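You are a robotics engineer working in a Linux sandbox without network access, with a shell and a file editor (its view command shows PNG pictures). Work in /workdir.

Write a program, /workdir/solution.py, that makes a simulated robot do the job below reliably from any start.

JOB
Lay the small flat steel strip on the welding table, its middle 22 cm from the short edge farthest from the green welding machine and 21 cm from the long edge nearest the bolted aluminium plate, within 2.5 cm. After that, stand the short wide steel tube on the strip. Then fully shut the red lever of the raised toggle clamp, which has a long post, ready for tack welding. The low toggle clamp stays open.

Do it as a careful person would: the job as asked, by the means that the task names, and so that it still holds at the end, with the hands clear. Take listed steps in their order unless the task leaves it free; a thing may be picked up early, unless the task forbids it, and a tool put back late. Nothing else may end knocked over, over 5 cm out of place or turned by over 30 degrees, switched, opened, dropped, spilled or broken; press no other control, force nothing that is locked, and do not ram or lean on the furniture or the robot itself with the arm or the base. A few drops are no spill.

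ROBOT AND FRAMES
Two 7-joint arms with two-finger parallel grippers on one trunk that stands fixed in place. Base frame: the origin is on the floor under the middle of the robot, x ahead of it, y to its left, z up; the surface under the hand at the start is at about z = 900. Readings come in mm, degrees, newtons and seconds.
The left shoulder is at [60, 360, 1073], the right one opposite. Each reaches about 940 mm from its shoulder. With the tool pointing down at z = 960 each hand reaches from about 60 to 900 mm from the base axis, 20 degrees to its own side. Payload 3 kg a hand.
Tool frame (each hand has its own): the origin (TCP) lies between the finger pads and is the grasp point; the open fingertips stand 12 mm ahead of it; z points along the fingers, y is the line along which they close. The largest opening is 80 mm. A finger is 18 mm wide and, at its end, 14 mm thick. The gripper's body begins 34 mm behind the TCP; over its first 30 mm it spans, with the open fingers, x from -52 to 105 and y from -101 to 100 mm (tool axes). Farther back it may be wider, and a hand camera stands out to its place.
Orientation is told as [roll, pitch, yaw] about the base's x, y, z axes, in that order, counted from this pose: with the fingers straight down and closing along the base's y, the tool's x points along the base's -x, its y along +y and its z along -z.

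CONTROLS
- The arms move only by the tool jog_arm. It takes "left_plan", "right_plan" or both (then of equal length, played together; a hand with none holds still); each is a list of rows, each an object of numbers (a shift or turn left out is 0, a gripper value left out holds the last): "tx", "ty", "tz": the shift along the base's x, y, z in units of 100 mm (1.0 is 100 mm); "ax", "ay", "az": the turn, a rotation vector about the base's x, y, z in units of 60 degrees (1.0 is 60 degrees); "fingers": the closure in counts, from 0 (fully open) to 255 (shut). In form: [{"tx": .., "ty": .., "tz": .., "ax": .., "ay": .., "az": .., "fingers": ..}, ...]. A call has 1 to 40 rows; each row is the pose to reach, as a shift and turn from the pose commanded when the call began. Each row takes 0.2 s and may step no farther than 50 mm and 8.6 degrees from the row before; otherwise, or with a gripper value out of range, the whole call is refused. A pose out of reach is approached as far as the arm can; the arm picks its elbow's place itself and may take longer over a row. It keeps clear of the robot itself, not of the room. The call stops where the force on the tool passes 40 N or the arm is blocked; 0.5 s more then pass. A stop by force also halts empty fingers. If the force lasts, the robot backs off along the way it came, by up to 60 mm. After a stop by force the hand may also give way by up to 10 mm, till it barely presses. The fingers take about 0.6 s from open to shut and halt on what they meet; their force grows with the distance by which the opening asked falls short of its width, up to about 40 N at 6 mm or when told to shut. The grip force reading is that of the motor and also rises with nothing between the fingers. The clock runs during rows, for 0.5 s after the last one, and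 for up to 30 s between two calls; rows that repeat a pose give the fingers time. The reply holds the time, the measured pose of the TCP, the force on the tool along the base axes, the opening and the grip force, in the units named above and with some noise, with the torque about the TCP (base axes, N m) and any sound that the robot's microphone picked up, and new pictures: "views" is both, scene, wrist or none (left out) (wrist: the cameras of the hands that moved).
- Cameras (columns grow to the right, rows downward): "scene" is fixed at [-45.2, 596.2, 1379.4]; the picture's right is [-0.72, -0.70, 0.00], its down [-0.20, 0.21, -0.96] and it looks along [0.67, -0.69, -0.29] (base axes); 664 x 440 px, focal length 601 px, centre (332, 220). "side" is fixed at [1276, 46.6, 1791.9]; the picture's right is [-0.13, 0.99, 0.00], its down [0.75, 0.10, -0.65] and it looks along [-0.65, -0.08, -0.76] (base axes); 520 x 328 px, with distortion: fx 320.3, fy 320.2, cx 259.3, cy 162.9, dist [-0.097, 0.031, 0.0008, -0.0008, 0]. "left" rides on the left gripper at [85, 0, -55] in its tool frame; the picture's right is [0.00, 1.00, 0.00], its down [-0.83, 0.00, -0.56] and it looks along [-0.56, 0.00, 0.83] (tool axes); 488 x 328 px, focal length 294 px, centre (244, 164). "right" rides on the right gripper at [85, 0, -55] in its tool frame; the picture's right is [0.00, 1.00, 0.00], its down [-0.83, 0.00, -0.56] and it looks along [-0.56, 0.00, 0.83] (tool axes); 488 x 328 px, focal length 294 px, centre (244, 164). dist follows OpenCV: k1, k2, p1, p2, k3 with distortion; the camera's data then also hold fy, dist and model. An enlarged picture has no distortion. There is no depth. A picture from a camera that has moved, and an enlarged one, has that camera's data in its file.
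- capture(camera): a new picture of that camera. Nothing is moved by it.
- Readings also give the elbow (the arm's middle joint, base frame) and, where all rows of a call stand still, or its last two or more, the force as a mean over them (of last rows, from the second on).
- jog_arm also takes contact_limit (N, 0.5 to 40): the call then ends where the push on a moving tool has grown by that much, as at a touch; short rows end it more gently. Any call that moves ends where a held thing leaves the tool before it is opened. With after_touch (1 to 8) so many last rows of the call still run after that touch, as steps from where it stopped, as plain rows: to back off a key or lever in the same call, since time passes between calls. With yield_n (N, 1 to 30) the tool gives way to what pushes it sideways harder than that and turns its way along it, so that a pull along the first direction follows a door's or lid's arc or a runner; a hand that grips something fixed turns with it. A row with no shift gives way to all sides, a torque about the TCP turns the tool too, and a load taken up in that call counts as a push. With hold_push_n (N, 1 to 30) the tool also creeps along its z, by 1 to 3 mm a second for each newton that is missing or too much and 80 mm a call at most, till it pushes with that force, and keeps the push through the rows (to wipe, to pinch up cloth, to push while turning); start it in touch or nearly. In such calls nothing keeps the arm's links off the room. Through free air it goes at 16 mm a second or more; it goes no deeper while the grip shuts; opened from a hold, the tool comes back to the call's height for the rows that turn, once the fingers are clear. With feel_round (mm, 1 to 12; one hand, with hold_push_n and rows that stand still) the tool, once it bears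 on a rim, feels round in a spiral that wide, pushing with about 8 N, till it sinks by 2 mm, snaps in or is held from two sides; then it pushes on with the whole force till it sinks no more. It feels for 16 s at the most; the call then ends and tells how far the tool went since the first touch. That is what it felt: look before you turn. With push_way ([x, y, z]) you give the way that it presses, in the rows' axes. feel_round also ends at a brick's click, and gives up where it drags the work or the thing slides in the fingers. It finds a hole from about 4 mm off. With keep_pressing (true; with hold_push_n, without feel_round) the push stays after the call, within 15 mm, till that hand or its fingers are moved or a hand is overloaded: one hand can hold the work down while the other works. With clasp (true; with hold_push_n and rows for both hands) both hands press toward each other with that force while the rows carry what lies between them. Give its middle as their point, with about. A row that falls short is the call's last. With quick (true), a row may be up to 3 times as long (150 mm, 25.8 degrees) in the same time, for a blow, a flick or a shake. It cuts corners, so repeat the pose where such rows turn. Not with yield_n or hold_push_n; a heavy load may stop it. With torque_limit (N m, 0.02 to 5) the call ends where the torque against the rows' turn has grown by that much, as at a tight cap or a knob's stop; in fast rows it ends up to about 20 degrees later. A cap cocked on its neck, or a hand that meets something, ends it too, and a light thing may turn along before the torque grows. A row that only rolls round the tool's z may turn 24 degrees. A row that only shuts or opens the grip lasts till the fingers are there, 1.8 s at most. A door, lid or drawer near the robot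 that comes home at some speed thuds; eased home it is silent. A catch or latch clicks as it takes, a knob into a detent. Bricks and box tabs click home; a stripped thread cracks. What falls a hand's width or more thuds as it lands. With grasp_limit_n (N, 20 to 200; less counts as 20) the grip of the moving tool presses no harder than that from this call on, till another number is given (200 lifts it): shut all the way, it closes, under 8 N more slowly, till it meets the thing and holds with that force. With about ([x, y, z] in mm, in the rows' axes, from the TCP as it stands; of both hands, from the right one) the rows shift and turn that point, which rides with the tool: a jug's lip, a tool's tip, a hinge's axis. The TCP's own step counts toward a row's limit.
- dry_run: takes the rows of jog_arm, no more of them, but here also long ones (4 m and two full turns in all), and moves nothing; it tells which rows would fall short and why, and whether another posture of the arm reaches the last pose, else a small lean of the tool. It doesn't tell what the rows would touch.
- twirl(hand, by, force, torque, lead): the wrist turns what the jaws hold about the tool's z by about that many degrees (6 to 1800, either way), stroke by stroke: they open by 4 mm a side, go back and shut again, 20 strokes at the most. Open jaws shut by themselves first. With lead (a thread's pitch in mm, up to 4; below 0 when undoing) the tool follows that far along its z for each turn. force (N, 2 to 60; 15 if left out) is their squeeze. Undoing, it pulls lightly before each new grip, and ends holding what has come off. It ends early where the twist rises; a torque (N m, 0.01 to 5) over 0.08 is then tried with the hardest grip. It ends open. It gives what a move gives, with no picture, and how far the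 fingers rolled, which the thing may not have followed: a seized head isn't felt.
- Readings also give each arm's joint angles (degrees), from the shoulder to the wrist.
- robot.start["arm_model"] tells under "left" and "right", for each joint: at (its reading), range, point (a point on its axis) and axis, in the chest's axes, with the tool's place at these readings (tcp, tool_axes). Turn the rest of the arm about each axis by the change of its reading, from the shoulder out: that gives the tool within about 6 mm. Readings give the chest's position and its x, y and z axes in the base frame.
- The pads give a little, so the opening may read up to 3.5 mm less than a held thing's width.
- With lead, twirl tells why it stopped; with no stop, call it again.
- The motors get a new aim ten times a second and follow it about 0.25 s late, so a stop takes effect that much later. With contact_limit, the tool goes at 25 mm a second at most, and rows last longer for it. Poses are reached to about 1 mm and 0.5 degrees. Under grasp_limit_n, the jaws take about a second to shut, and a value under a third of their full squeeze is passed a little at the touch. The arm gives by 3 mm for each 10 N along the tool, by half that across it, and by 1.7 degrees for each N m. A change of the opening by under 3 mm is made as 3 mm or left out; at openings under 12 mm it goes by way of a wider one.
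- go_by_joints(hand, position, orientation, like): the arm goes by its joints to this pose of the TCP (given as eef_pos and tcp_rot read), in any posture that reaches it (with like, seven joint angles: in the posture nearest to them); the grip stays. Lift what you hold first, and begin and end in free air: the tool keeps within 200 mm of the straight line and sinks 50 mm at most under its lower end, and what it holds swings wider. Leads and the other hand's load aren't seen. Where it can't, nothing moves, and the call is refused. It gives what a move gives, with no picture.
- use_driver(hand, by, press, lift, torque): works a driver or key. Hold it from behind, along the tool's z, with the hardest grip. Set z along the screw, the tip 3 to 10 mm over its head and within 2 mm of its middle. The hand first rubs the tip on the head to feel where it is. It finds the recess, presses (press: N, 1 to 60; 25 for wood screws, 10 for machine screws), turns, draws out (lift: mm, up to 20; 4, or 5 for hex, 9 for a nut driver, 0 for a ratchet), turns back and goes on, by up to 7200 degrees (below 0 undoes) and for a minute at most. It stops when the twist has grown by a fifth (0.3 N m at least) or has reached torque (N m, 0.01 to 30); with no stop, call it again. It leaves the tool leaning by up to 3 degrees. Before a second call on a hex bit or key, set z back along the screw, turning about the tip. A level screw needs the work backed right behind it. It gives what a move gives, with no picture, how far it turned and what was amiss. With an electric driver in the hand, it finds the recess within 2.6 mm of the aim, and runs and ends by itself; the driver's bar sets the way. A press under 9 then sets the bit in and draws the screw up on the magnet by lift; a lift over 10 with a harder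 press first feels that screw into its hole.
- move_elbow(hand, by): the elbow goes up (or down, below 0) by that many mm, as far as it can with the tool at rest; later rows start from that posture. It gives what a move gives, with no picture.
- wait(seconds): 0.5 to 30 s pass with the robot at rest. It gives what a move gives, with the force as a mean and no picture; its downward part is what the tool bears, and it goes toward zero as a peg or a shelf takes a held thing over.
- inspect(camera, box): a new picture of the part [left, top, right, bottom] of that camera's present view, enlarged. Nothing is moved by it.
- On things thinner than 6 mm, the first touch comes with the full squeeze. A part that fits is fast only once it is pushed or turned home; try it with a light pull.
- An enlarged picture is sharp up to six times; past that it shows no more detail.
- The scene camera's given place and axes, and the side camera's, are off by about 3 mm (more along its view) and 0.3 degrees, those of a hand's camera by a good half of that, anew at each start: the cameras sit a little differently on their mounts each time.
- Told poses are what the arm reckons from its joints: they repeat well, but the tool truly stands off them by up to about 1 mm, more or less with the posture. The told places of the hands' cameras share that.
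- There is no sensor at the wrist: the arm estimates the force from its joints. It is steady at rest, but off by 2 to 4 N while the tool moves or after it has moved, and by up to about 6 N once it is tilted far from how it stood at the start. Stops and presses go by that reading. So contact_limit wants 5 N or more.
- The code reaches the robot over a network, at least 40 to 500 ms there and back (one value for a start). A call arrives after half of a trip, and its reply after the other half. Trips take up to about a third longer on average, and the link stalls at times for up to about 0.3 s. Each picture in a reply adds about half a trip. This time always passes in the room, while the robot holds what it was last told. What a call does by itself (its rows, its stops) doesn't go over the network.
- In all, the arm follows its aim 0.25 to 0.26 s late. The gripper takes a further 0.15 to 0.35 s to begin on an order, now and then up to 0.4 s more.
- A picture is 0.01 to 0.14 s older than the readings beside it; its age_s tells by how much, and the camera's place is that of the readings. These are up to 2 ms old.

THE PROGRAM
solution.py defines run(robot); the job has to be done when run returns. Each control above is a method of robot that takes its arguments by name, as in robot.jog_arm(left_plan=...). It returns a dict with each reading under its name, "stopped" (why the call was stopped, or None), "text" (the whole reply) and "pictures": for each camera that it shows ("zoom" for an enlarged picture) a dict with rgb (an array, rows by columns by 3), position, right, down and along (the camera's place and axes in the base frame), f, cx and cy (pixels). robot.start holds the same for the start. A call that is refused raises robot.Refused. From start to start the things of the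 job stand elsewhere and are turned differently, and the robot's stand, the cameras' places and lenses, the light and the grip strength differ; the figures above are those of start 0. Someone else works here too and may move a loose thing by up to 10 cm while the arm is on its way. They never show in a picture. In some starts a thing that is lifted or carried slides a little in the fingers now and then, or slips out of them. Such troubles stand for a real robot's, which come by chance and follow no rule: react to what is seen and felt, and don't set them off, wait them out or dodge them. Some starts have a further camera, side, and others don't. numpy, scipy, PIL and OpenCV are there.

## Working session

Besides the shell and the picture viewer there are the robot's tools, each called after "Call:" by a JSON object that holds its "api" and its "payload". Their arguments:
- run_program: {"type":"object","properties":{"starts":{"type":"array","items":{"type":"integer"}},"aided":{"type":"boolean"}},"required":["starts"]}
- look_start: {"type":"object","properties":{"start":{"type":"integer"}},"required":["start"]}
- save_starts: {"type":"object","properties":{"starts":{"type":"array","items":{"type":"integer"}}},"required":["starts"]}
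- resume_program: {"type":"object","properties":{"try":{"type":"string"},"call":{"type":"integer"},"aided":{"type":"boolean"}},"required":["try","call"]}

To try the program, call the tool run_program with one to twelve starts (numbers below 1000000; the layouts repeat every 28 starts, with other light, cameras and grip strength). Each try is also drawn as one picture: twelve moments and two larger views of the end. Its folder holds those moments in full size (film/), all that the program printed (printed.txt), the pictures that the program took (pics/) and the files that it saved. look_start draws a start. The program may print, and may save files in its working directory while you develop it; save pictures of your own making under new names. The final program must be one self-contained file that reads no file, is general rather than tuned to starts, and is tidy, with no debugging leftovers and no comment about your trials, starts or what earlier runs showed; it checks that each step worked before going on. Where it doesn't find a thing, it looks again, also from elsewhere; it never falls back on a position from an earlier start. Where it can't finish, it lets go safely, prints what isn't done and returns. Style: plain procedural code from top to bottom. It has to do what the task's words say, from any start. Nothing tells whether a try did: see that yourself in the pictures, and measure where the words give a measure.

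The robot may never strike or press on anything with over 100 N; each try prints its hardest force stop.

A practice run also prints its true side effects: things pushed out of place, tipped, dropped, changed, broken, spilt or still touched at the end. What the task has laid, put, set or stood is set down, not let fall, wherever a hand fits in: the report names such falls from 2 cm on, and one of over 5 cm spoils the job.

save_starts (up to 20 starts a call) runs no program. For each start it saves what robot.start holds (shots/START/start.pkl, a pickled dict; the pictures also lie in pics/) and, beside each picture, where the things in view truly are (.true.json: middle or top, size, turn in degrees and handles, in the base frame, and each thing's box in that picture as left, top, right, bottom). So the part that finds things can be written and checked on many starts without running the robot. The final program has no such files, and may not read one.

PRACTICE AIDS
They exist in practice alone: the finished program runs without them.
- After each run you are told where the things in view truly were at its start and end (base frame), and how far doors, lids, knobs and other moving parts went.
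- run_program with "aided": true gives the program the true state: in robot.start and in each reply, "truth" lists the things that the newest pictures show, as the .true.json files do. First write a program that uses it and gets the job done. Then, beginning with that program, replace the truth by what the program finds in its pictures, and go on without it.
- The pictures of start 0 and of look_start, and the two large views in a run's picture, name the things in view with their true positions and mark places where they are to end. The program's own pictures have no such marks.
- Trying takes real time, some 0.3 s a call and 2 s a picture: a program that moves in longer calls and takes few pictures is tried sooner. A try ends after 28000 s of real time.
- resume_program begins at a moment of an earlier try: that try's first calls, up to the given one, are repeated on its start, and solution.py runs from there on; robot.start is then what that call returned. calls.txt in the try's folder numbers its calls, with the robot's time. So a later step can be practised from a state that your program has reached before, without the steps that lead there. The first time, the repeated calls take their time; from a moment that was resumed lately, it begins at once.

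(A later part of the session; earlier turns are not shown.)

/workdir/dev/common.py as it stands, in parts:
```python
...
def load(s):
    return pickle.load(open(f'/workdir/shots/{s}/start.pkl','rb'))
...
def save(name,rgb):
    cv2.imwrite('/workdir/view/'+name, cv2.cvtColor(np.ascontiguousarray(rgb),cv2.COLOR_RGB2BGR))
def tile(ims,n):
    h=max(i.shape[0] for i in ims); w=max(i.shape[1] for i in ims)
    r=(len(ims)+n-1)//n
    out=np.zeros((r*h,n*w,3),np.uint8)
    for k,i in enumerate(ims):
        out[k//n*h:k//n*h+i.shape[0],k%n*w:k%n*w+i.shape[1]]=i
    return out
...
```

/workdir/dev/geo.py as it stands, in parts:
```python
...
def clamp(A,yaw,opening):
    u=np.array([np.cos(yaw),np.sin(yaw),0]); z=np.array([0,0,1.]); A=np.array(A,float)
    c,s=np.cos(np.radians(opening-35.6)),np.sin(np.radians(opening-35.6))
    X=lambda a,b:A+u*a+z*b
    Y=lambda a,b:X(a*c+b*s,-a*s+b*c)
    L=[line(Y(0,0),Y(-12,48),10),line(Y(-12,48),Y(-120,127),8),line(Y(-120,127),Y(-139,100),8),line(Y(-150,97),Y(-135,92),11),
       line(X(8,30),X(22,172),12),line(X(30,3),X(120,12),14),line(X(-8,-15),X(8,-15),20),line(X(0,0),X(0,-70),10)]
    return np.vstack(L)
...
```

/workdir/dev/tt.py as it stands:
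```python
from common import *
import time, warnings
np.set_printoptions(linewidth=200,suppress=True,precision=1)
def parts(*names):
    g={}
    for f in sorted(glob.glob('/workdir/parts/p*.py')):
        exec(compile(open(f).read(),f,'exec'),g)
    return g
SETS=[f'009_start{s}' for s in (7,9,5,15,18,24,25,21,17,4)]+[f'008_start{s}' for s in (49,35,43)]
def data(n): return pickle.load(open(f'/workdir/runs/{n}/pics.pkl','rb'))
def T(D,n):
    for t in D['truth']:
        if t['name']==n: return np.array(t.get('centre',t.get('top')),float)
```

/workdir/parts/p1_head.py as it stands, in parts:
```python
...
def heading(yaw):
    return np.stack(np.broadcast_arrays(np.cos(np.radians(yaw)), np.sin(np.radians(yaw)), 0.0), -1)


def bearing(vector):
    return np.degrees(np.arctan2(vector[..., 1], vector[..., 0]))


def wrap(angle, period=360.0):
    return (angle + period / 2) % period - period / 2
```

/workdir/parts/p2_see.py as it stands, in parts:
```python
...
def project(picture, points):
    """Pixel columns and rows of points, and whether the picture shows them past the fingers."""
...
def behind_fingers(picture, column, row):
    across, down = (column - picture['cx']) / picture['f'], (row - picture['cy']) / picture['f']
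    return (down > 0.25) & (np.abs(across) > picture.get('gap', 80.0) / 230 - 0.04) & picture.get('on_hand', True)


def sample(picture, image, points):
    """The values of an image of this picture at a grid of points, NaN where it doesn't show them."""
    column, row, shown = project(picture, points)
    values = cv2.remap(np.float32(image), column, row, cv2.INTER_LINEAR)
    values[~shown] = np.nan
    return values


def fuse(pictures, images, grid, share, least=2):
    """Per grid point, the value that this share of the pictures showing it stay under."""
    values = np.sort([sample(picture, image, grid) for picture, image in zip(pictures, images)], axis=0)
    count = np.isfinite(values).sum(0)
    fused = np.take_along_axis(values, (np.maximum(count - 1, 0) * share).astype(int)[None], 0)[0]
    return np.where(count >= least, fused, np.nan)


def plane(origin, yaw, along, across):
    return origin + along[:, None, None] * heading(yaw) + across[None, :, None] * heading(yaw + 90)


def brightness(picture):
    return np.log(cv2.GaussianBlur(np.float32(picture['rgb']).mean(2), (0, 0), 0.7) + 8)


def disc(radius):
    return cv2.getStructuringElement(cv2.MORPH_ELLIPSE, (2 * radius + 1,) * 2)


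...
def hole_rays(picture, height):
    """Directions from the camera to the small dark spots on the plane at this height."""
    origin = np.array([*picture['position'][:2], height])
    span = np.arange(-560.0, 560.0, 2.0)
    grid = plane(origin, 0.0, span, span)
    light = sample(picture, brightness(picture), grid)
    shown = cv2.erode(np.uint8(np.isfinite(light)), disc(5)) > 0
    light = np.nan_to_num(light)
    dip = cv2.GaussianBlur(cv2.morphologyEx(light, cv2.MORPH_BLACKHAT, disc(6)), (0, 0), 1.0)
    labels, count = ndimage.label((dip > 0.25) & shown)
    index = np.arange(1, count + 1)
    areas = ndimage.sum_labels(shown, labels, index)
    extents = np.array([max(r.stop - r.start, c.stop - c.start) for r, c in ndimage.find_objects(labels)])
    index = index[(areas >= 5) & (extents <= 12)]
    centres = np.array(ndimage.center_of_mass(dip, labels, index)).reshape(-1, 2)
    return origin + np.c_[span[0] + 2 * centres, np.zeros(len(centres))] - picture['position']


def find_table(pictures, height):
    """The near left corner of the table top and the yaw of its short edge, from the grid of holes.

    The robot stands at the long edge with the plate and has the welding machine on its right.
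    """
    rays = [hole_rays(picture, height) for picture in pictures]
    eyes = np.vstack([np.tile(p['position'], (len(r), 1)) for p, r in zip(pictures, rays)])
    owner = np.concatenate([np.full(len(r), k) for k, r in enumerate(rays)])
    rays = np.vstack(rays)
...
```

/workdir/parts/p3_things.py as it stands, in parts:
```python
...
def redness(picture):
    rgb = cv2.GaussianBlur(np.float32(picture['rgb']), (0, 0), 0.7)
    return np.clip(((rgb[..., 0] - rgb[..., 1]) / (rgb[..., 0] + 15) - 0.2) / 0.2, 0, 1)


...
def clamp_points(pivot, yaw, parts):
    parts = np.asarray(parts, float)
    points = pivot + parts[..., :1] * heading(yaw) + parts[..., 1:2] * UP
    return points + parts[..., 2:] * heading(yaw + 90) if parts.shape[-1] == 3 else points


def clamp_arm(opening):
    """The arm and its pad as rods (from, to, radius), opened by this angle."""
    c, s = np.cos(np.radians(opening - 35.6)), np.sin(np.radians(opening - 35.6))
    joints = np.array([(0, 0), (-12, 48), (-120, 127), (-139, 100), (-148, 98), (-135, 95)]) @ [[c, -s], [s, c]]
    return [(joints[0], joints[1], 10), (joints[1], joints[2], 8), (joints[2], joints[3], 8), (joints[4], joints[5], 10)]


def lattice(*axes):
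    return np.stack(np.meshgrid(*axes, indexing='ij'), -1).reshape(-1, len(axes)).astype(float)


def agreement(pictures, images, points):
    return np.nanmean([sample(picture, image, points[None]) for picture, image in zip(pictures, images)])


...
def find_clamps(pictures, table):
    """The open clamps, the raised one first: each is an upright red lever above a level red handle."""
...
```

```bash
cd /workdir/dev && python - <<'E'
s=open('../parts/p2_see.py').read()
a=s.index('def find_table')
s=s[:a]+'''def remount(picture, errors):
    """The picture with its camera turned (degrees) and shifted by the errors of that hand's mount."""
    error = errors[picture['hand']]
    axes = np.array([picture['right'], picture['down'], picture['along']])
    right, down, along = Rotation.from_rotvec(error[:3], degrees=True).as_matrix().T @ axes
    return dict(picture, position=picture['position'] + error[3:] @ axes, right=right, down=down, along=along)


def find_table(pictures, height):
    """The near left corner of the table top, its yaw and the errors of the cameras' mounts.

    All come from the grid of holes, which ends half a pitch from the edges. The robot stands at
    the long edge with the plate and has the welding machine on its right.
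    """
    rays = [hole_rays(picture, height) for picture in pictures]
    if sum(map(len, rays)) < 30:
        return None

    def in_pitches(yaw, z, errors=None):
        points = []
        for picture, ray in zip(pictures, rays):
            true = remount(picture, errors) if errors else picture
            ray = ray @ np.array([true['right'], true['down'], true['along']])
            points.append(true['position'] + ray * (z - true['position'][2]) / ray[:, 2:])
        return np.vstack(points) @ np.array([heading(yaw), heading(yaw + 90)]).T / HOLE_PITCH

    def phases(yaw, z):
        return np.exp(2j * np.pi * in_pitches(yaw, z)).mean(0)

    def misfit(v):
        off_grid = wrap(in_pitches(v[0], v[1], {'left': v[4:10], 'right': v[10:]}) - v[2:4], 1.0) * HOLE_PITCH
        return np.r_[off_grid.ravel(), v[4:] / np.tile([0.15, 0.15, 0.15, 1.5, 1.5, 1.5], 2)]

    trials = [(yaw, z) for yaw in np.arange(-40, 40.1, 1.0) for z in height + np.arange(-48, 49, 4.0)]
    yaw, z = max(trials, key=lambda trial: np.abs(phases(*trial)).sum())
    guess = np.r_[yaw, z, np.angle(phases(yaw, z)) / (2 * np.pi), np.zeros(12)]
    for scale in (3.0, 1.0):
        guess = optimize.least_squares(misfit, guess, loss='cauchy', f_scale=scale, x_scale='jac').x
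    yaw, z, shift, errors = guess[0], guess[1], guess[2:4], {'left': guess[4:10], 'right': guess[10:]}

    spots = in_pitches(yaw, z, errors) - shift
    on_grid = np.hypot(*wrap(spots, 1.0).T) * HOLE_PITCH < 3.5
    owner = np.repeat(np.arange(len(rays)), [len(ray) for ray in rays])
    steps = np.arange(-30, 31)
    grid = plane(z * UP, yaw, (steps + shift[0]) * HOLE_PITCH, (steps + shift[1]) * HOLE_PITCH)
    seen, hits = np.zeros((2, *grid.shape[:2]))
    for k, picture in enumerate(pictures):
        shown = project(picture, grid)[2] & (np.linalg.norm(grid - picture['position'], axis=-1) < 650)
        found = np.zeros_like(shown)
        found[tuple(np.clip(np.round(spots[on_grid & (owner == k)]).astype(int) + 30, 0, 60).T)] = True
        seen += shown
        hits += shown & found
    gain = (hits - 0.25 * seen)[::-1].cumsum(0)[::-1].cumsum(1)
    i, j = np.unravel_index(gain.argmax(), gain.shape)
    if min(seen[i - 1, :j + 1].sum(), seen[i:, j + 1:j + 2].sum(), hits[i, :j + 1].sum(), hits[i:, j].sum()) < 3:
        return None
    corner = grid[i, j] + HOLE_PITCH / 2 * (heading(yaw + 90) - heading(yaw))
    return {'corner': corner, 'yaw': yaw, 'z': z, 'errors': errors}

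'''
s=s.replace('''    """Directions from the camera to the small dark spots on the plane at this height."""''','''    """Directions, in the camera's axes, to the small dark spots on the plane at this height."""''')
s=s.replace('''    return origin + np.c_[span[0] + 2 * centres, np.zeros(len(centres))] - picture['position']
''','''    rays = origin + np.c_[span[0] + 2 * centres, np.zeros(len(centres))] - picture['position']
    return rays @ np.array([picture['right'], picture['down'], picture['along']]).T
''')
s=s.replace("(np.abs(across) > picture.get('gap', 80.0) / 230 - 0.04) & picture.get('on_hand', True)","(np.abs(across) > picture['gap'] / 230 - 0.02)")
open('../parts/p2_see.py','w').write(s)
s=open('tt.py').read()
s=s.replace("def data(n): return pickle.load(open(f'/workdir/runs/{n}/pics.pkl','rb'))","""def data(n):
    D=pickle.load(open(f'/workdir/runs/{n}/pics.pkl','rb'))
    for p in D['pics']:
        p['hand']='left' if p['tag'][0]=='L' else 'right'; p['gap']=80.
    return D""")
s=s.replace("if t['name']==n: return np.array(t.get('centre',t.get('top')),float)","if t['name']==n: return np.array(t.get('centre',t.get('top')),float)\n    return np.full(3,np.nan)")
open('tt.py','w').write(s)
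E
cat > t6.py <<'E'
from tt import *
warnings.simplefilter('ignore')
globals().update(parts())
for n in SETS:
    D=data(n); t0=time.time(); off=D['off']
    table=find_table(D['pics'],900.)
    P=[remount(p,table['errors']) for p in D['pics']]
    C=find_clamps(P,table)
    print(n[4:],table['corner']-off-[435,220,900],len(C),*[(c['pivot']-off-A,'%.1f lev %.1f open %.1f m %.2f'%(c['yaw'],c['lever'],c['opening'],c['match']),clamp_points(c['pivot'],c['yaw'],clamp_arm(c['opening'])[2][1])-T(D,nm+' bench clamp pad')) for c,A,nm in zip(C,((563,141,977),(665,141,929)),('raised','low'))],round(time.time()-t0,1))
E
python t6.py | sed 's/array//g;s/[()]//g'
```

```text
start7 [ 1.  -1.   3.4] 2 [3.2, 4.2, 2.1], '118.2 lev 16.2 open 34.0 m 0.66', [5.1, 4.3, 1.2] [2.9, 3.4, 1.4], '120.2 lev 9.9 open 18.5 m 0.65', [ 8.5,  5.2, -2.9] 1.9
start9 [1.7 0.4 1.8] 2 [ 4. ,  4.9, -2.6], '119.7 lev 17.1 open 37.5 m 0.68', [ 6.1, 12.1,  4.9] [ 4.9,  1. , -0.9], '119.4 lev 14.1 open 19.5 m 0.67', [ 8. ,  2.4, -2.4] 1.9
start5 [ 2.2 -0.3  1.9] 2 [ 4.5,  4.7, -3.4], '118.2 lev 15.8 open 35.5 m 0.65', [ 5.2,  7. , -0.6] [3. , 4.8, 0.7], '119.1 lev 13.2 open 19.0 m 0.60', [ 5.8,  5.5, -2.2] 1.8
start15 [0.9 0.1 0.1] 2 [4.1, 6.2, 0.8], '120.4 lev 15.0 open 33.0 m 0.66', [11.7,  7.5, -2.6] [ 3.5,  6. , -1.4], '120.1 lev 11.0 open 14.0 m 0.64', [ 10.8,   4.3, -18.6] 1.9
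start18 [ 0.7 -1.7  1.4] 2 [ 2.5,  1.4, -3.7], '118.3 lev 16.8 open 35.5 m 0.67', [ 3.6,  3.9, -0.9] [1.8, 7.9, 1.6], '120.1 lev 8.8 open 13.0 m 0.63', [  9.5,   5.7, -18.5] 1.9
start24 [-0.3 -0.3  0.1] 2 [ 0.8,  3.5, -3.7], '118.6 lev 16.7 open 35.0 m 0.70', [ 2.8,  5.5, -2.2] [ 0.8,  2.2, -2.7], '119.2 lev 11.2 open 21.0 m 0.67', [ 2.6,  4.7, -0. ] 2.0
start25 [ 1.1 -0.7 -0.2] 2 [ 3.1,  4.2, -2.8], '119.2 lev 15.9 open 35.5 m 0.66', [ 6. ,  7.7, -0. ] [ 2.9,  4.1, -2.6], '119.1 lev 9.0 open 18.0 m 0.65', [ 6.1,  3.9, -8.3] 1.9
start21 [ 0.2 -2.5 -0.2] 2 [-0.9, -0.4, -5. ], '116.8 lev 17.7 open 36.0 m 0.69', [-3.6,  1.2, -1. ] [-0.3,  2. ,  2.8], '118.0 lev 15.5 open 15.5 m 0.64', [nan, nan, nan] 2.0
start17 [ 2.2 -1.5  1. ] 2 [5.8, 3.8, 0.5], '117.7 lev 18.2 open 33.0 m 0.67', [ 7.5,  1.8, -3. ] [ 4.6,  2.1, -0.9], '119.7 lev 11.2 open 19.0 m 0.64', [nan, nan, nan] 1.9
start4 [-0.3 -0.8  2.3] 2 [-0.9,  0.8,  3.1], '117.2 lev 17.3 open 35.0 m 0.69', [-1.9,  1.3,  4.7] [1.1, 1.7, 3.3], '119.2 lev 10.0 open 18.5 m 0.66', [ 4.2,  2. , -1. ] 2.0
start49 [ 0.4 -1.  -0.6] 2 [-3.5,  0.7, -3.4], '115.9 lev 16.8 open 36.5 m 0.67', [-8.5,  2. ,  1.8] [ 4.,  0., -4.], '119.3 lev 13.1 open 20.0 m 0.64', [nan, nan, nan] 1.9
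start35 [ 0.8 -0.9  0.6] 2 [-0.7,  2. , -2.1], '117.2 lev 15.6 open 34.0 m 0.70', [-0.9,  0.9, -3.1] [ 0.5,  0.2, -3.8], '117.6 lev 10.5 open 22.0 m 0.70', [-2.2,  1.6,  1.7] 1.9
start43 [ 0.8 -1.2  0.1] 2 [ 4.6,  5.2, -0.1], '120.6 lev 15.6 open 32.0 m 0.66', [13.5,  5.4, -6. ] [ 1.4,  6.9, -3.8], '120.1 lev 4.8 open 20.5 m 0.65', [ 5.6, 10.2, -2.5] 1.8
```

```bash
cd /workdir/dev && cat > t8.py <<'E'
from tt import *
warnings.simplefilter('ignore')
globals().update(parts())
D=data('009_start15'); off=D['off']
table=find_table(D['pics'],900.)
P=[remount(p,table['errors']) for p in D['pics']]
out=[]
for p in P:
    if p['tag'] not in ('L1','L2','L3','L4','L5','R4'): continue
    k=3
    im=cv2.resize(p['rgb'],None,fx=k,fy=k,interpolation=cv2.INTER_CUBIC)
    allp=[]
    for A,yaw,lev,op in (((563,141,977),117,18,35.6),((665,141,929),118,11,21.5)):
        A=off+A
        pts=[clamp_points(A,yaw,lattice((31,131),(-6,23),(-11,11))),clamp_points(A,yaw,lattice((lev-9,lev+9),(98,181),(-10,10))),clamp_points(A,yaw,np.vstack([np.linspace(a,b,6) for a,b,_ in clamp_arm(op)]))]
        for X,col in zip(pts,((0,255,0),(0,255,255),(255,255,0))):
            c,r,_=project(p,X); allp.append(np.c_[c,r])
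            for a,b in zip(c,r): cv2.circle(im,(int((a+.5)*k),int((b+.5)*k)),2,col,-1)
    c=np.clip(np.vstack(allp),0,[488,328]); m=((c.min(0)+c.max(0))/2*k).astype(int)
    x0=np.clip(m[0]-260,0,488*k-520); y0=np.clip(m[1]-300,0,328*k-600)
    out.append(im[y0:y0+600,x0:x0+520])
save('a.png',tile(out,3))
E
python t8.py
```

```text
(no output)
```

View /workdir/view/a.png

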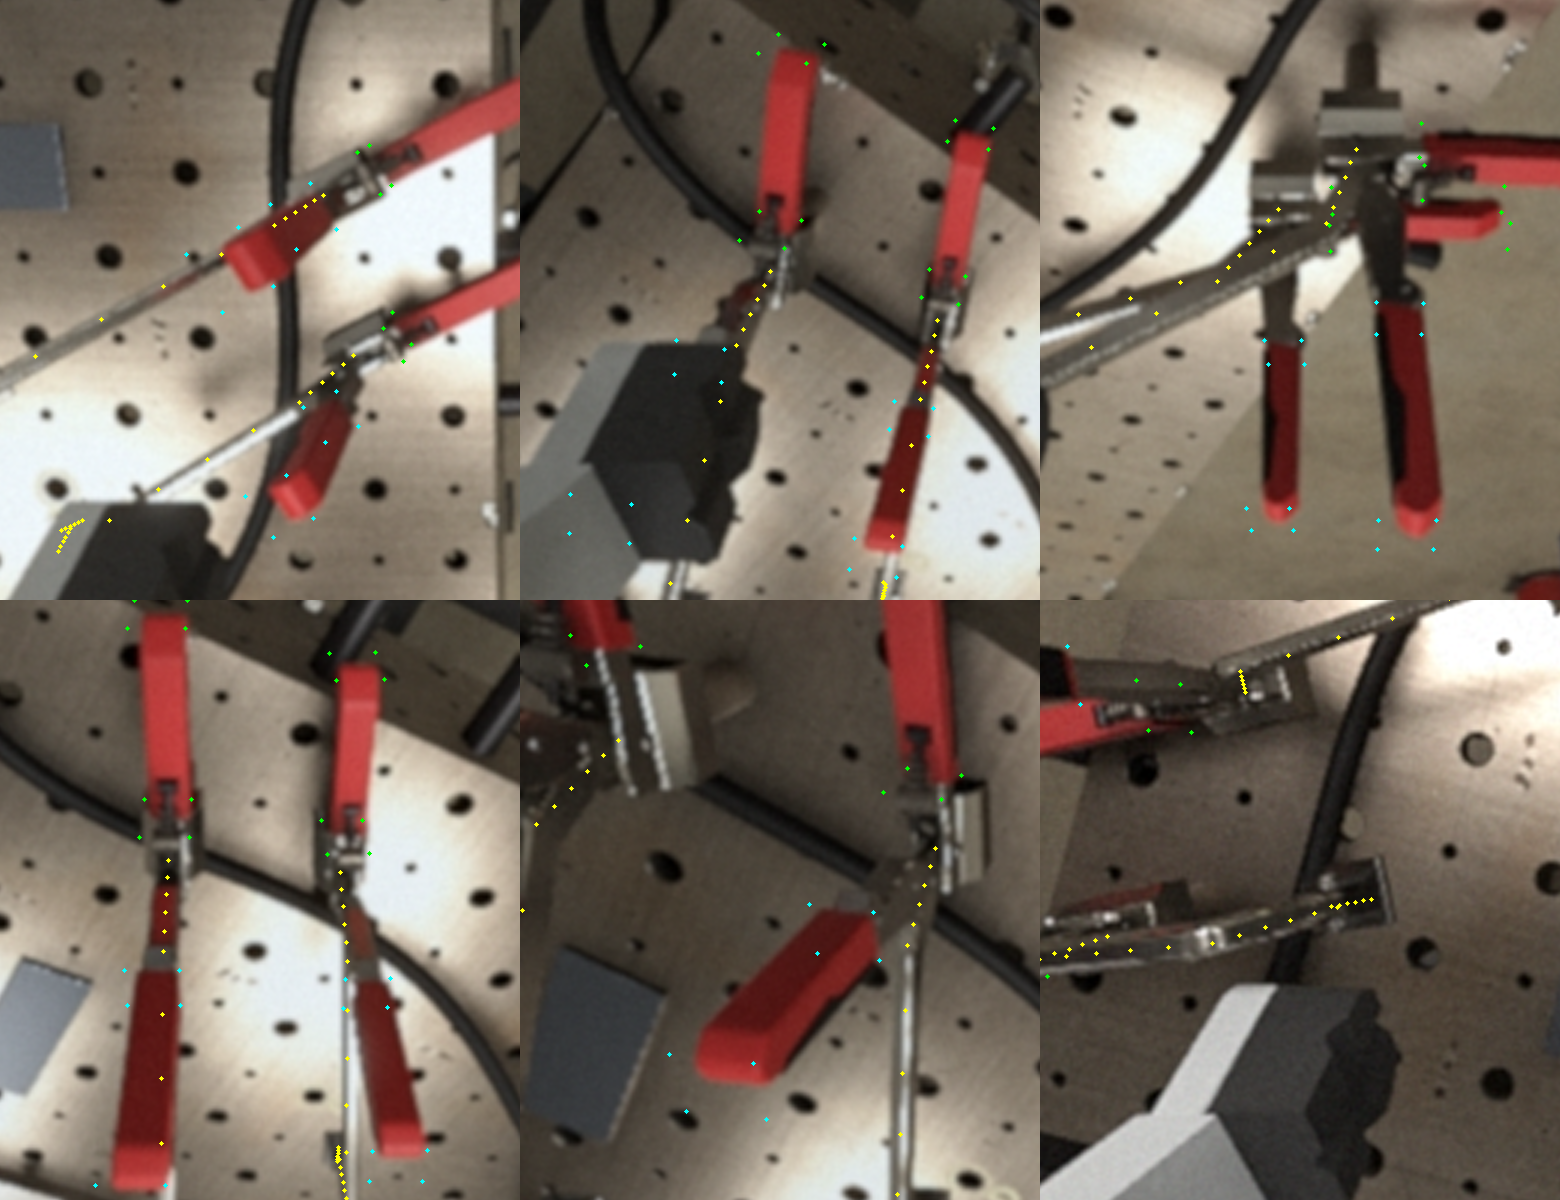

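```bash
cd /workdir/dev && cat > prep.py <<'E'
from tt import *
warnings.simplefilter('ignore')
globals().update(parts())
out=[]
for n in SETS:
    D=data(n); table=find_table(D['pics'],900.)
    out.append(dict(name=n,off=D['off'],truth=D['truth'],table=table,P=[remount(p,table['errors']) for p in D['pics']],model=D['start']['arm_model']))
pickle.dump(out,open('/tmp/prep.pkl','wb'))
E
python prep.py; cat > t9.py <<'E'
from tt import *
warnings.simplefilter('ignore')
globals().update(parts())
DS=pickle.load(open('/tmp/prep.pkl','rb'))
def off_red(p):
    m=np.uint8(redness(p)>0.6)
    return cv2.GaussianBlur(np.minimum(cv2.distanceTransform(1-m,cv2.DIST_L2,5),5),(0,0),1.0)
def fit(P,img,pivot,yaw,hv=7,lv=7):
    handle = lattice(np.linspace(35, 127, 8), (0, 19), (-hv, hv))
    lever = lattice((-5, 7), np.linspace(101, 177, 8), (-lv, lv))
    lever[:,0]+=(lever[:,1]-139)*0.05
    g=lambda v: clamp_points(v[:3], v[3], np.vstack([handle, lever + [v[4], 0, 0]]))
    use=[k for k,p in enumerate(P) if (p['position']-pivot)@heading(yaw)>-130]
    Q=[P[k] for k in use]; I=[img[k] for k in use]
    guess = np.array([*pivot, yaw, 16.0])
    for spread in (6.0, 2.0):
        simplex = guess + np.vstack([np.zeros(5), spread * np.eye(5)])
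        r=optimize.minimize(lambda v: agreement(Q, I, g(v)), guess, method='Nelder-Mead', options={'initial_simplex': simplex, 'xatol': 0.1, 'maxfev': 500}); guess=r.x
    return guess,r.fun,len(use)
rng=np.random.default_rng(0)
for hv in (7,9):
  E=[]
  for D in DS:
    img=[off_red(p) for p in D['P']]; e=[]
    for A,yaw in (((563,141,977),117),((665,141,929),118)):
        g,f,k=fit(D['P'],img,D['off']+A+rng.normal(0,4,3),yaw+rng.normal(0,2),hv,hv)
        e+=[*(g[:3]-D['off']-A),g[3],g[4],f*10,k]
    E.append(e)
  print(np.mean(E,0),np.std(E,0),np.ptp(E,axis=0),sep='\n')
  if hv==7:E7=np.array(E)
for name in ('bh','both','grad','sum'):
  R=[]
  for D,e in zip(DS,E7):
    I=[]
    for p in D['P']:
        L=brightness(p); bh=cv2.morphologyEx(L,cv2.MORPH_BLACKHAT,disc(10)); th=cv2.morphologyEx(L,cv2.MORPH_TOPHAT,disc(10))
        gr=cv2.GaussianBlur(np.minimum(np.hypot(cv2.Sobel(L,cv2.CV_32F,1,0),cv2.Sobel(L,cv2.CV_32F,0,1))/8,.12),(0,0),2.5)*5
        md=np.abs(L-cv2.medianBlur(np.uint8(L*45),41)/45)
        I.append({'bh':np.minimum(bh,.6),'both':np.minimum(md,.4),'grad':gr,'sum':gr+np.minimum(md,.4)}[name].astype('f4'))
    r=[]
    for A,k in (((563,141,977),0),((665,141,929),7)):
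        piv=D['off']+A+e[k:k+3]
        def sc(o,y): return agreement(D['P'],I,clamp_points(piv,y,np.vstack([np.linspace(a, b, 12) for a, b, _ in clamp_arm(o)[1:]])))
        r+=max(((o,y) for o in np.arange(0,50,1.) for y in e[k+3]+np.arange(-3,3.1,1)),key=lambda a:sc(*a))
    R.append(r)
  print(name,np.mean(R,0),np.std(R,0),np.ptp(R,axis=0))
E
python t9.py
```

```text
[  0.9  -0.3  -1.7 117.   20.7   3.9   5.    0.5   0.6  -1.1 118.3  11.6   5.3   5.5]
[0.7 0.6 1.2 0.2 0.5 0.7 0.  0.7 0.8 1.1 0.2 0.6 0.8 0.5]
[2.3 2.2 5.1 0.8 1.7 2.6 0.  2.8 2.7 3.9 0.6 1.9 3.1 1. ]
[  1.2  -0.   -1.3 117.3  20.5   8.2   5.    0.7   0.5  -1.8 118.4  11.6   8.9   5.2]
[0.8 0.7 1.5 0.2 0.6 1.1 0.  0.7 1.  1.  0.2 1.1 1.1 0.4]
[2.5 2.4 6.3 0.6 2.2 4.1 0.  2.5 4.  3.3 0.6 3.5 3.9 1. ]
bh [ 35.5 116.2  20.4 116.8] [1.8 1.  1.6 0.6] [8.  3.2 5.  2.4]
both [ 41.2 115.4  21.2 117.3] [6.1 1.2 0.9 1.2] [16.   4.6  3.   4.1]
grad [ 35.8 116.2  19.  117.8] [3.6 1.4 1.  0.7] [11.   3.8  3.   1.9]
sum [ 34.  115.2  20.7 117.2] [3.2 0.8 1.1 0.9] [13.   2.3  4.   3.5]
```

```bash
cd /workdir/dev && cat > ../parts/p3_things.py <<'E'

def table_grid(table, step, margin=0.0):
    """Points over the part of the table top that the hands work on."""
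    along, across = np.arange(-margin, 720.0, step), np.arange(-720.0, margin, step)
    return plane(table['corner'], table['yaw'], along, across)


def patch(table, near, step):
    """Points round a place on the table, or over all of it where no place is given."""
    if near is None:
        return table_grid(table, step)
    span = np.arange(-190.0, 190.0, step)
    return plane(np.array([*near[:2], table['z']]), table['yaw'], span, span)


def from_edges(table, points):
    """Distances from the table's near long edge and from its left short edge."""
    offset = points - table['corner']
    return offset @ heading(table['yaw']), offset @ heading(table['yaw'] - 90)


def lattice(*axes):
    return np.stack(np.meshgrid(*axes, indexing='ij'), -1).reshape(-1, len(axes)).astype(float)


def mean_at(pictures, images, points):
    values = np.array([sample(picture, image, points[None]) for picture, image in zip(pictures, images)])
    return np.nanmean(values) if np.isfinite(values).any() else np.nan


def settle(cost, guess, spreads):
    for spread in spreads:
        simplex = guess + np.vstack([np.zeros(len(guess)), spread * np.eye(len(guess))])
        options = {'initial_simplex': simplex, 'xatol': 0.1, 'maxfev': 500}
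        guess = optimize.minimize(cost, guess, method='Nelder-Mead', options=options).x
    return guess


# ---------------------------------------------------------------- the clamps
# A clamp's frame lies at the pivot of its arm. Its parts are told as (backward, up, sideways).

def in_clamp(clamp, parts):
    parts = np.asarray(parts, float)
    axes = np.array([heading(clamp['yaw']), UP, heading(clamp['yaw'] + 90)])
    return clamp['pivot'] + parts @ axes[:parts.shape[-1]]


def redness(picture):
    rgb = cv2.GaussianBlur(np.float32(picture['rgb']), (0, 0), 0.7)
    return np.float32((rgb[..., 0] - rgb[..., 1]) / (rgb[..., 0] + 15) > 0.32)


def fit_clamp(pictures, clamp):
    """Lay the outline of a clamp's red handle and open red lever over the pictures."""
    pictures = [p for p in pictures if (p['position'] - clamp['pivot']) @ heading(clamp['yaw']) > -130]
    beside_red = [cv2.distanceTransform(np.uint8(1 - redness(p)), cv2.DIST_L2, 5) for p in pictures]
    beside_red = [cv2.GaussianBlur(np.minimum(image, 5), (0, 0), 1.0) for image in beside_red]
    handle = lattice(np.linspace(35, 127, 8), (1, 20), (-7, 7))
    lever = lattice((-5, 7), np.linspace(102, 178, 8), (-7, 7))
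    lever[:, 0] += (lever[:, 1] - 140) * 0.05

    def cost(v):
        outline = in_clamp({'pivot': v[:3], 'yaw': v[3]}, np.vstack([handle, lever + [v[4], 0, 0]]))
        return np.nan_to_num(mean_at(pictures, beside_red, outline), nan=5.0)

    best = settle(cost, np.array([*clamp['pivot'], clamp['yaw'], 16.0]), (6.0, 2.0))
    return {'pivot': best[:3], 'yaw': best[3], 'lever': best[4], 'misfit': cost(best)}


def find_clamps(pictures, table):
    """The open clamps, the raised one first: each is an upright red lever above a level red handle."""
    red = [redness(picture) for picture in pictures]
    grid = table_grid(table, 5.0, 150.0)
    heights = np.arange(10.0, 300.0, 5.0)
    labels, _ = ndimage.label([fuse(pictures, red, grid + z * UP, 0.3, 3) > 0.5 for z in heights])
    blobs = []
    for label in np.flatnonzero(np.bincount(labels.ravel())[1:] > 50) + 1:
        layer, i, j = np.nonzero(labels == label)
        blobs.append((grid[i, j] + heights[layer, None] * UP).mean(0))
    fits = []
    for lever in blobs:
        for handle in blobs:
            if abs(lever[2] - handle[2] - 128) < 35 and abs(np.hypot(*(handle - lever)[:2]) - 72) < 25:
                yaw = bearing(handle - lever)
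                fits.append(fit_clamp(pictures, {'pivot': lever - 16 * heading(yaw) - 136 * UP, 'yaw': yaw}))
    clamps = []
    for fit in sorted(fits, key=lambda c: c['misfit']):
        if fit['misfit'] < 1.3 and all(np.hypot(*(fit['pivot'] - c['pivot'])[:2]) > 40 for c in clamps):
            clamps.append(fit)
    return sorted(clamps, key=lambda c: -c['pivot'][2])


def clamp_rods(clamp, with_lever=True):
    """The clamp as rods (from, to, radius). Its lever rides on the arm, and so tells how far that is open."""
    c, s = np.cos((clamp['lever'] - 20.7) / 37), np.sin((clamp['lever'] - 20.7) / 37)
    arm = np.array([(0, 0), (-12, 48), (-120, 127), (-139, 100), (-148, 100), (-134, 94)]) @ [[c, -s], [s, c]]
    parts = [(arm[0], arm[1], 10), (arm[1], arm[2], 7), (arm[2], arm[3], 7), (arm[4], arm[5], 10),
             ((30, 10), (120, 10), 13), ((-8, -15), (8, -15), 20), ((0, 0), (0, -80), 10)]
    if with_lever:
        parts.append(((clamp['lever'] - 12, 30), (clamp['lever'] + 2, 170), 12))
    return [(in_clamp(clamp, a), in_clamp(clamp, b), radius) for a, b, radius in parts]


# ---------------------------------------------------------------- the strip and the tube

def blueness(picture, table):
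    """How much bluer than the table each pixel is; NaN in glare and in the dark."""
    rgb = cv2.GaussianBlur(np.float32(picture['rgb']), (0, 0), 1.0)
    tint = np.log((rgb[..., 2] + 5) / (rgb[..., 0] + 5))
    tint[(rgb.max(2) > 245) | (rgb.max(2) < 35)] = np.nan
    on_table = sample(picture, tint, table_grid(table, 4.0))
    return tint - (np.nanpercentile(on_table, 35) if np.isfinite(on_table).any() else np.nan)


def find_strip(pictures, table, near=None):
    """The strip's middle and the yaw of its length: a bluish rectangle of its size, or None."""
    blue = [np.clip(blueness(picture, table), 0.0, 0.2) / 0.2 for picture in pictures]
    grid = patch(table, near, 3.0) + STRIP_HEIGHT / 2 * UP
    fused = fuse(pictures, blue, grid, 0.6, 1)
    known = np.float32(np.isfinite(fused) & (np.minimum(*from_edges(table, grid)) > 0))
    fused = np.float32(np.nan_to_num(fused) * known)
    span = np.arange(-84.0, 85.0, 3.0)
    offsets = plane(np.zeros(3), table['yaw'], span, span)

    def beyond(offsets, yaw):
        return np.maximum(np.abs(offsets @ heading(yaw)) - STRIP_LENGTH / 2,
                          np.abs(offsets @ heading(yaw + 90)) - STRIP_WIDTH / 2)

    def mean_under(kernel, least):
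        kernel = np.float32(kernel)
        count = cv2.filter2D(known, -1, kernel, borderType=cv2.BORDER_CONSTANT)
        total = cv2.filter2D(fused, -1, kernel, borderType=cv2.BORDER_CONSTANT)
        return np.where(count > least * kernel.sum(), total / np.maximum(count, 1), np.nan)

    found = []
    for yaw in np.arange(0.0, 180.0, 5.0):
        out = beyond(offsets, yaw)
        contrast = np.nan_to_num(mean_under(out < 0, 0.6) - mean_under((out > 2) & (out < 14), 0.5))
        found.append((contrast.max(), yaw, grid[np.unravel_index(contrast.argmax(), contrast.shape)]))
    contrast, yaw, middle = max(found, key=lambda f: f[0])
    if contrast < 0.45:
        return None
    local = np.c_[lattice(np.arange(-69.0, 70, 2), np.arange(-33.0, 34, 2)), np.zeros(70 * 34)]
    inner, outer = (local[np.abs(beyond(local, 0.0) - at) < 3] for at in (-3, 3))

    def edge_cost(v):
        axes = np.array([heading(v[2]), heading(v[2] + 90), UP])
        at = np.array([v[0], v[1], middle[2]])
        return np.nan_to_num(mean_at(pictures, blue, at + outer @ axes) - mean_at(pictures, blue, at + inner @ axes))

    x, y, yaw = settle(edge_cost, np.array([middle[0], middle[1], yaw]), (2.5,))
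    return {'at': np.array([x, y, table['z']]), 'yaw': yaw, 'score': contrast}


def ring_evidence(picture, light, grid, radii):
    """Per grid point (1 mm apart), how well the edges round it run along circles of these radii."""
    flat = sample(picture, light, grid)
    shown = np.float32(cv2.erode(np.uint8(np.isfinite(flat)), disc(4)))
    flat = cv2.GaussianBlur(np.nan_to_num(flat), (0, 0), 0.8)
    gi, gj = np.gradient(flat)
    weight = shown / (gi ** 2 + gj ** 2 + 0.025 ** 2)
    i, j = np.mgrid[-23:24, -23:24] + 1e-6
    radius = np.hypot(i, j)
    ring = sum(np.exp(-0.5 * ((radius - r) / 0.8) ** 2) for r in radii)
    ring /= ring.sum()
    along = cv2.filter2D((gi ** 2 - gj ** 2) * weight, -1, np.float32(ring * (i ** 2 - j ** 2) / radius ** 2))
    along += cv2.filter2D(2 * gi * gj * weight, -1, np.float32(ring * 2 * i * j / radius ** 2))
    return along, cv2.filter2D(shown, -1, np.float32(ring))


def find_tube(pictures, table, near=None, lift=0.0):
    """The foot of the upright tube, from the circles of its rim and its foot, or None."""
    grid = patch(table, near, 1.0) + lift * UP
    total, cover = 0.0, 0.0
    for picture in pictures:
        light = brightness(picture)
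        rim, shown = ring_evidence(picture, light, grid + TUBE_HEIGHT * UP, (TUBE_RADIUS, TUBE_BORE))
        foot, _ = ring_evidence(picture, light, grid, (TUBE_RADIUS,))
        total, cover = total + rim + 0.5 * foot, cover + shown
    score = total / (cover + (0.2 if len(pictures) == 1 else 1.0))
    score[np.minimum(*from_edges(table, grid)) < 5] = 0.0
    best = np.unravel_index(score.argmax(), score.shape)
    rest = np.where(np.linalg.norm(grid - grid[best], axis=-1) > 45, score, 0)
    return {'at': grid[best], 'yaw': 0.0, 'score': score[best], 'second': rest.max(), 'where': grid[np.unravel_index(rest.argmax(), score.shape)]}

E
cat > t10.py <<'E'
from tt import *
warnings.simplefilter('ignore')
globals().update(parts())
DS=pickle.load(open('/tmp/prep.pkl','rb'))
for D in DS:
    t0=time.time(); tb=D['table']; P=D['P']
    C=find_clamps(P,tb); s=find_strip(P,tb); t=find_tube(P,tb)
    print(D['name'][4:],[round(c['misfit'],2) for c in C],'strip',(s['at']-T(D,'steel coupon'))[:2],'%.1f %.2f'%(s['yaw'],s['score']),'tube',(t['at']-T(D,'tube offcut'))[:2],'%.2f %.2f'%(t['score'],t['second']),(t['where']-D['off'])[:2].round(),round(time.time()-t0,1))
    o=[]
    for p in P:
        if project(p,T(D,'steel coupon'))[2]:
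            s=find_strip([p],tb,T(D,'steel coupon')); o.append(p['tag']+(':-' if s is None else ':%.0f/%.2f'%(np.linalg.norm((s['at']-T(D,'steel coupon'))[:2]),s['score'])))
    o.append('|')
    for p in P:
        if project(p,T(D,'tube offcut'))[2]:
            s=find_tube([p],tb,T(D,'tube offcut')); o.append(p['tag']+(':-' if s is None else ':%.0f/%.2f'%(np.linalg.norm((s['at']-T(D,'tube offcut'))[:2]),s['score'])))
    print('   ',*o)
E
python t10.py | sed 's/np.float[0-9]*//g'
```

```text
start7 [(0.46), (0.59)] strip [-0.1 -0.3] 91.0 0.80 tube [-0.2 -0.7] 0.82 0.32 [ 491. -168.] 4.5
    L1:1/0.75 L2:3/0.62 L3:0/0.80 L4:3/0.62 L5:2/0.86 R1:1/0.79 R2:2/0.90 R3:1/0.83 R4:0/0.92 | L5:225/0.98 R2:0/0.77 R5:2/0.85 R6:25/1.20
start9 [(0.4), (0.47)] strip [0.9 0.7] 91.1 0.80 tube [0.6 1.2] 0.93 0.31 [ 504. -269.] 3.9
    L2:- L3:1/0.80 L4:33/0.61 L5:5/0.72 R1:2/0.86 R2:3/0.79 R3:4/0.65 R4:1/0.81 | L3:40/1.44 L4:2/0.87 L5:1/0.90 R2:1/0.89 R3:4/1.01 R4:1/0.87 R5:2/0.80
start5 [(0.55), (0.7)] strip [0.9 0.2] 91.3 0.88 tube [ 1.3 -0.5] 0.84 0.33 [ 496. -261.] 4.1
    L1:1/0.87 L2:1/0.54 L3:2/0.79 L4:18/0.74 L5:6/0.84 R1:3/0.74 R2:3/0.90 R3:2/0.89 R4:1/0.92 | L3:56/1.10 L4:3/1.47 L5:2/0.84 R2:1/0.78 R3:2/0.84 R4:1/0.72 R5:2/0.70 R6:3/0.89
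start15 [(0.44), (0.55)] strip [0.5 1.4] 91.3 0.81 tube [0.5 1.8] 0.85 0.26 [ 472. -273.] 3.9
    L1:1/0.86 L3:2/0.62 L4:- L5:1/0.91 R1:2/0.67 R2:4/0.83 R3:3/0.82 R4:1/0.94 | L5:142/1.26 R2:2/0.91 R4:2/0.92 R5:2/0.89 R6:3/0.87
start18 [(0.34), (0.58)] strip [ 0.3 -1.6] 91.5 0.88 tube [-0.2 -0.4] 0.85 0.32 [ 495. -170.] 4.2
    L1:2/0.87 L3:2/0.71 L4:1/0.80 L5:3/0.74 R1:2/0.67 R3:2/0.90 R4:1/0.95 | L5:1/0.85 R2:0/0.86 R5:1/0.96 R6:1/0.82
start24 [(0.29), (0.39)] strip [-1.   0.5] 91.2 0.77 tube [-1.3  1. ] 0.84 0.36 [ 492. -190.] 4.0
    L1:1/0.76 L3:1/0.71 L4:4/0.47 L5:4/0.70 R1:1/0.72 R2:3/0.86 R3:3/0.70 R4:1/0.88 | L1:31/1.02 L2:2/0.81 L3:1/0.81 L5:1/0.83 R2:4/0.83 R5:2/0.85
start25 [(0.41), (0.52)] strip [0.9 0.2] 90.8 0.76 tube [0.1 0.3] 0.93 0.34 [ 493. -165.] 3.6
    L1:2/0.75 L2:39/0.58 L3:2/0.74 L4:2/0.48 L5:24/0.53 R2:3/0.88 R3:2/0.80 R4:1/0.64 | L3:56/1.42 L5:2/0.90 R2:0/0.90 R3:0/0.92 R4:1/0.92 R5:1/0.81 R6:2/0.91
start21 [(0.37), (0.53)] strip [ 1.2 -1.5] 91.7 0.72 tube [-0.6 -2.1] 0.93 0.36 [ 492. -173.] 4.2
    L3:3/0.83 L4:160/0.68 L5:3/0.50 R1:2/0.56 R2:1/0.83 R3:1/0.82 R4:142/0.46 R5:1/0.96 | L3:4/0.94 L4:1/0.91 L5:2/0.92 R2:2/0.91 R3:30/1.30 R4:2/0.85 R5:1/0.96 R6:3/0.83
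start17 [(0.39), (0.56)] strip [ 1.4 -0.3] 91.3 0.81 tube [ 1.1 -1.9] 0.82 0.34 [ 495. -170.] 3.9
    L2:- L3:3/0.82 L4:35/0.56 L5:1/0.71 R1:2/0.84 R2:2/0.83 R3:2/0.77 R4:2/0.60 | L2:41/1.26 L3:128/0.73 L5:1/0.88 R4:2/0.88
start4 [(0.34), (0.48)] strip [-0.2 -0.1] 91.7 0.81 tube [0.  0.6] 0.82 0.36 [ 492. -155.] 3.8
    L3:0/0.92 L4:1/0.73 R1:0/0.80 R2:22/0.54 R3:1/0.60 R4:1/0.83 | L5:1/0.77 R2:0/0.96 R3:1/0.86 R4:1/0.90 R6:1/0.76
start49 [(0.41), (0.58)] strip [0.8 0.9] 91.6 0.79 tube [-0.3 -0.5] 0.90 0.38 [ 492. -172.] 3.6
    L3:3/0.81 L4:6/0.64 L5:2/0.51 R1:1/0.66 R2:2/0.82 R3:2/0.80 R4:4/0.70 R5:2/0.80 | L3:14/0.97 L4:1/0.84 L5:0/0.84 R3:1/0.84 R4:1/0.85 R5:107/0.95
start35 [(0.31), (0.43)] strip [ 0.3 -0.5] 91.1 0.78 tube [-0.2  0.2] 0.86 0.33 [ 493. -168.] 3.3
    L1:2/0.74 L2:3/0.68 L3:2/0.79 L4:1/0.69 L5:2/0.89 R1:2/0.73 R2:2/0.85 R3:1/0.90 | L5:1/0.86 R3:0/0.83 R4:0/0.93 R5:1/0.88
start43 [(0.38), (0.47)] strip [ 0.8 -0.1] 91.0 0.79 tube [0.2 0.3] 0.83 0.27 [ 472. -273.] 3.3
    L1:1/0.83 L3:2/0.75 L4:- L5:9/0.72 R1:179/0.54 R2:2/0.84 | L5:1/0.75 R3:0/0.90 R4:0/0.84 R5:1/0.90
```

```bash
cd /workdir/dev && python - <<'E'
s=open('../parts/p3_things.py').read()
a=s.index("    total, cover = 0.0, 0.0")
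s=s[:a]+'''    total, views = 0.0, 0
    for picture in pictures:
        light = brightness(picture)
        rim, shown = ring_evidence(picture, light, grid + TUBE_HEIGHT * UP, (TUBE_RADIUS, TUBE_BORE))
        foot, _ = ring_evidence(picture, light, grid, (TUBE_RADIUS,))
        total, views = total + (rim + 0.5 * foot) * (shown > 0.8), views + (shown > 0.8)
    score = total / (views + (0.2 if len(pictures) == 1 else 0.8))
    score[np.minimum(*from_edges(table, grid)) < 5] = 0.0
    best = np.unravel_index(score.argmax(), score.shape)
    return {'at': grid[best], 'yaw': 0.0, 'score': score[best]} if score[best] > 0.5 else None


# ---------------------------------------------------------------- what stands in the way

def blobs_of(mask, least):
    """The convex outlines, filled, of the connected parts of a mask that have so many cells."""
    contours, _ = cv2.findContours(np.uint8(mask), cv2.RETR_EXTERNAL, cv2.CHAIN_APPROX_SIMPLE)
    return [cv2.fillConvexPoly(np.zeros(mask.shape, np.uint8), cv2.convexHull(c), 1) > 0
            for c in contours if cv2.contourArea(c) >= least]


def clutter(pictures, table, grid, heights, tube):
    """Which cells over the table are taken by cables, the torch, the plate and dark solid things."""
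    thin, wide = [], []
    for picture in pictures:
        scale = picture['f'] / (picture['position'][2] - table['z'])
        light = brightness(picture)
        rgb = cv2.GaussianBlur(np.float32(picture['rgb']), (0, 0), 1.0)
        coloured = np.float32(np.ptp(rgb, axis=2) / (rgb.max(2) + 15) > 0.4)
        thin.append(np.maximum(cv2.morphologyEx(light, cv2.MORPH_BLACKHAT, disc(int(20 * scale))), coloured))
        usual = np.nanpercentile(sample(picture, light, table_grid(table, 8.0)), 35)
        wide.append(np.maximum(usual - cv2.morphologyEx(light, cv2.MORPH_OPEN, disc(int(7 * scale))), coloured))
    free = np.minimum(*from_edges(table, grid)) < 4
    free |= np.linalg.norm(grid - tube['at'], axis=-1) < TUBE_RADIUS + 8
    solid = np.zeros((len(heights), *grid.shape[:2]), bool)
    for k in np.flatnonzero((heights >= 8) & (heights <= 44)):
        solid[k] = (fuse(pictures, thin, grid + heights[k] * UP, 0.2, 2) > 0.3) & ~free
    solid = ndimage.binary_opening(solid, np.ones((2, 2, 2)))
    labels, _ = ndimage.label(solid, np.ones((3, 3, 3)))
    solid &= np.bincount(labels.ravel())[labels] >= 100
    top = (solid * heights[:, None, None]).max(0)

    for blob in blobs_of((fuse(pictures, wide, grid + 8 * UP, 0.25, 3) > 0.6) & ~free, 45):
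        if blob.sum() < 220:
            top = np.maximum(top, np.minimum(ndimage.distance_transform_edt(blob) * 12 + 8 * blob, 56))
    dark = np.uint8((fuse(pictures, wide, grid + 50 * UP, 0.25, 2) > 0.15) & ~free)
    dark = ndimage.binary_fill_holes(cv2.morphologyEx(dark, cv2.MORPH_CLOSE, disc(3)))
    for blob in blobs_of(cv2.morphologyEx(np.uint8(dark), cv2.MORPH_OPEN, np.ones((9, 9), np.uint8)), 400):
        top = np.maximum(top, 70 * blob + 12 * ndimage.binary_erosion(blob, iterations=2))
    blue = fuse(pictures, [blueness(picture, table) for picture in pictures], grid + 12 * UP, 0.5, 1) > 0.08
    for blob in blobs_of(cv2.morphologyEx(np.uint8(blue & ~free & (top < 60)), cv2.MORPH_OPEN, disc(8)), 1200):
        top = np.maximum(top, 12 * ndimage.binary_dilation(blob) + 12 * ndimage.binary_erosion(blob, iterations=3))
    return top

'''
open('../parts/p3_things.py','w').write(s)
E
cat > t11.py <<'E'
from tt import *
warnings.simplefilter('ignore')
globals().update(parts())
DS=pickle.load(open('/tmp/prep.pkl','rb'))
out=[]
print([t for t in DS[0]['truth'] if t['name']=='steel coupon'])
for D in DS[:8]:
    t0=time.time(); tb=D['table']; P=D['P']
    grid=table_grid(tb,4.,20.); H=clutter(P,tb,grid,np.arange(0,100,4.),{'at':T(D,'tube offcut')*[1,1,0]+[0,0,900]})
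    im=cv2.applyColorMap(np.clip(H*3,0,255).astype('u1')[::-1,::-1],cv2.COLORMAP_TURBO)[...,::-1]
    im=cv2.resize(im,None,fx=2,fy=2,interpolation=cv2.INTER_NEAREST)
    i,j=np.unravel_index(np.linalg.norm(grid-T(D,'tube offcut'),axis=-1).argmin(),H.shape)
    cv2.circle(im,(int(im.shape[1]-1-2*j),int(im.shape[0]-1-2*i)),9,(255,255,255),1)
    out.append(im)
print(time.time()-t0)
out[-1][-14:]=cv2.applyColorMap(np.tile((np.arange(370)*255/370).astype('u1')//30*30,(14,1)),cv2.COLORMAP_TURBO)[...,::-1]
save('a.png',tile(out,4))
E
python t11.py
```

```text
[{'name': 'steel coupon', 'centre': [587.0, -90.0, 903.0], 'size': [50.0, 120.0, 6.0], 'yaw': -180.0, 'tilt': 0, 'foot_top_z': [900.0, 906.0]}]
0.7602570056915283
```

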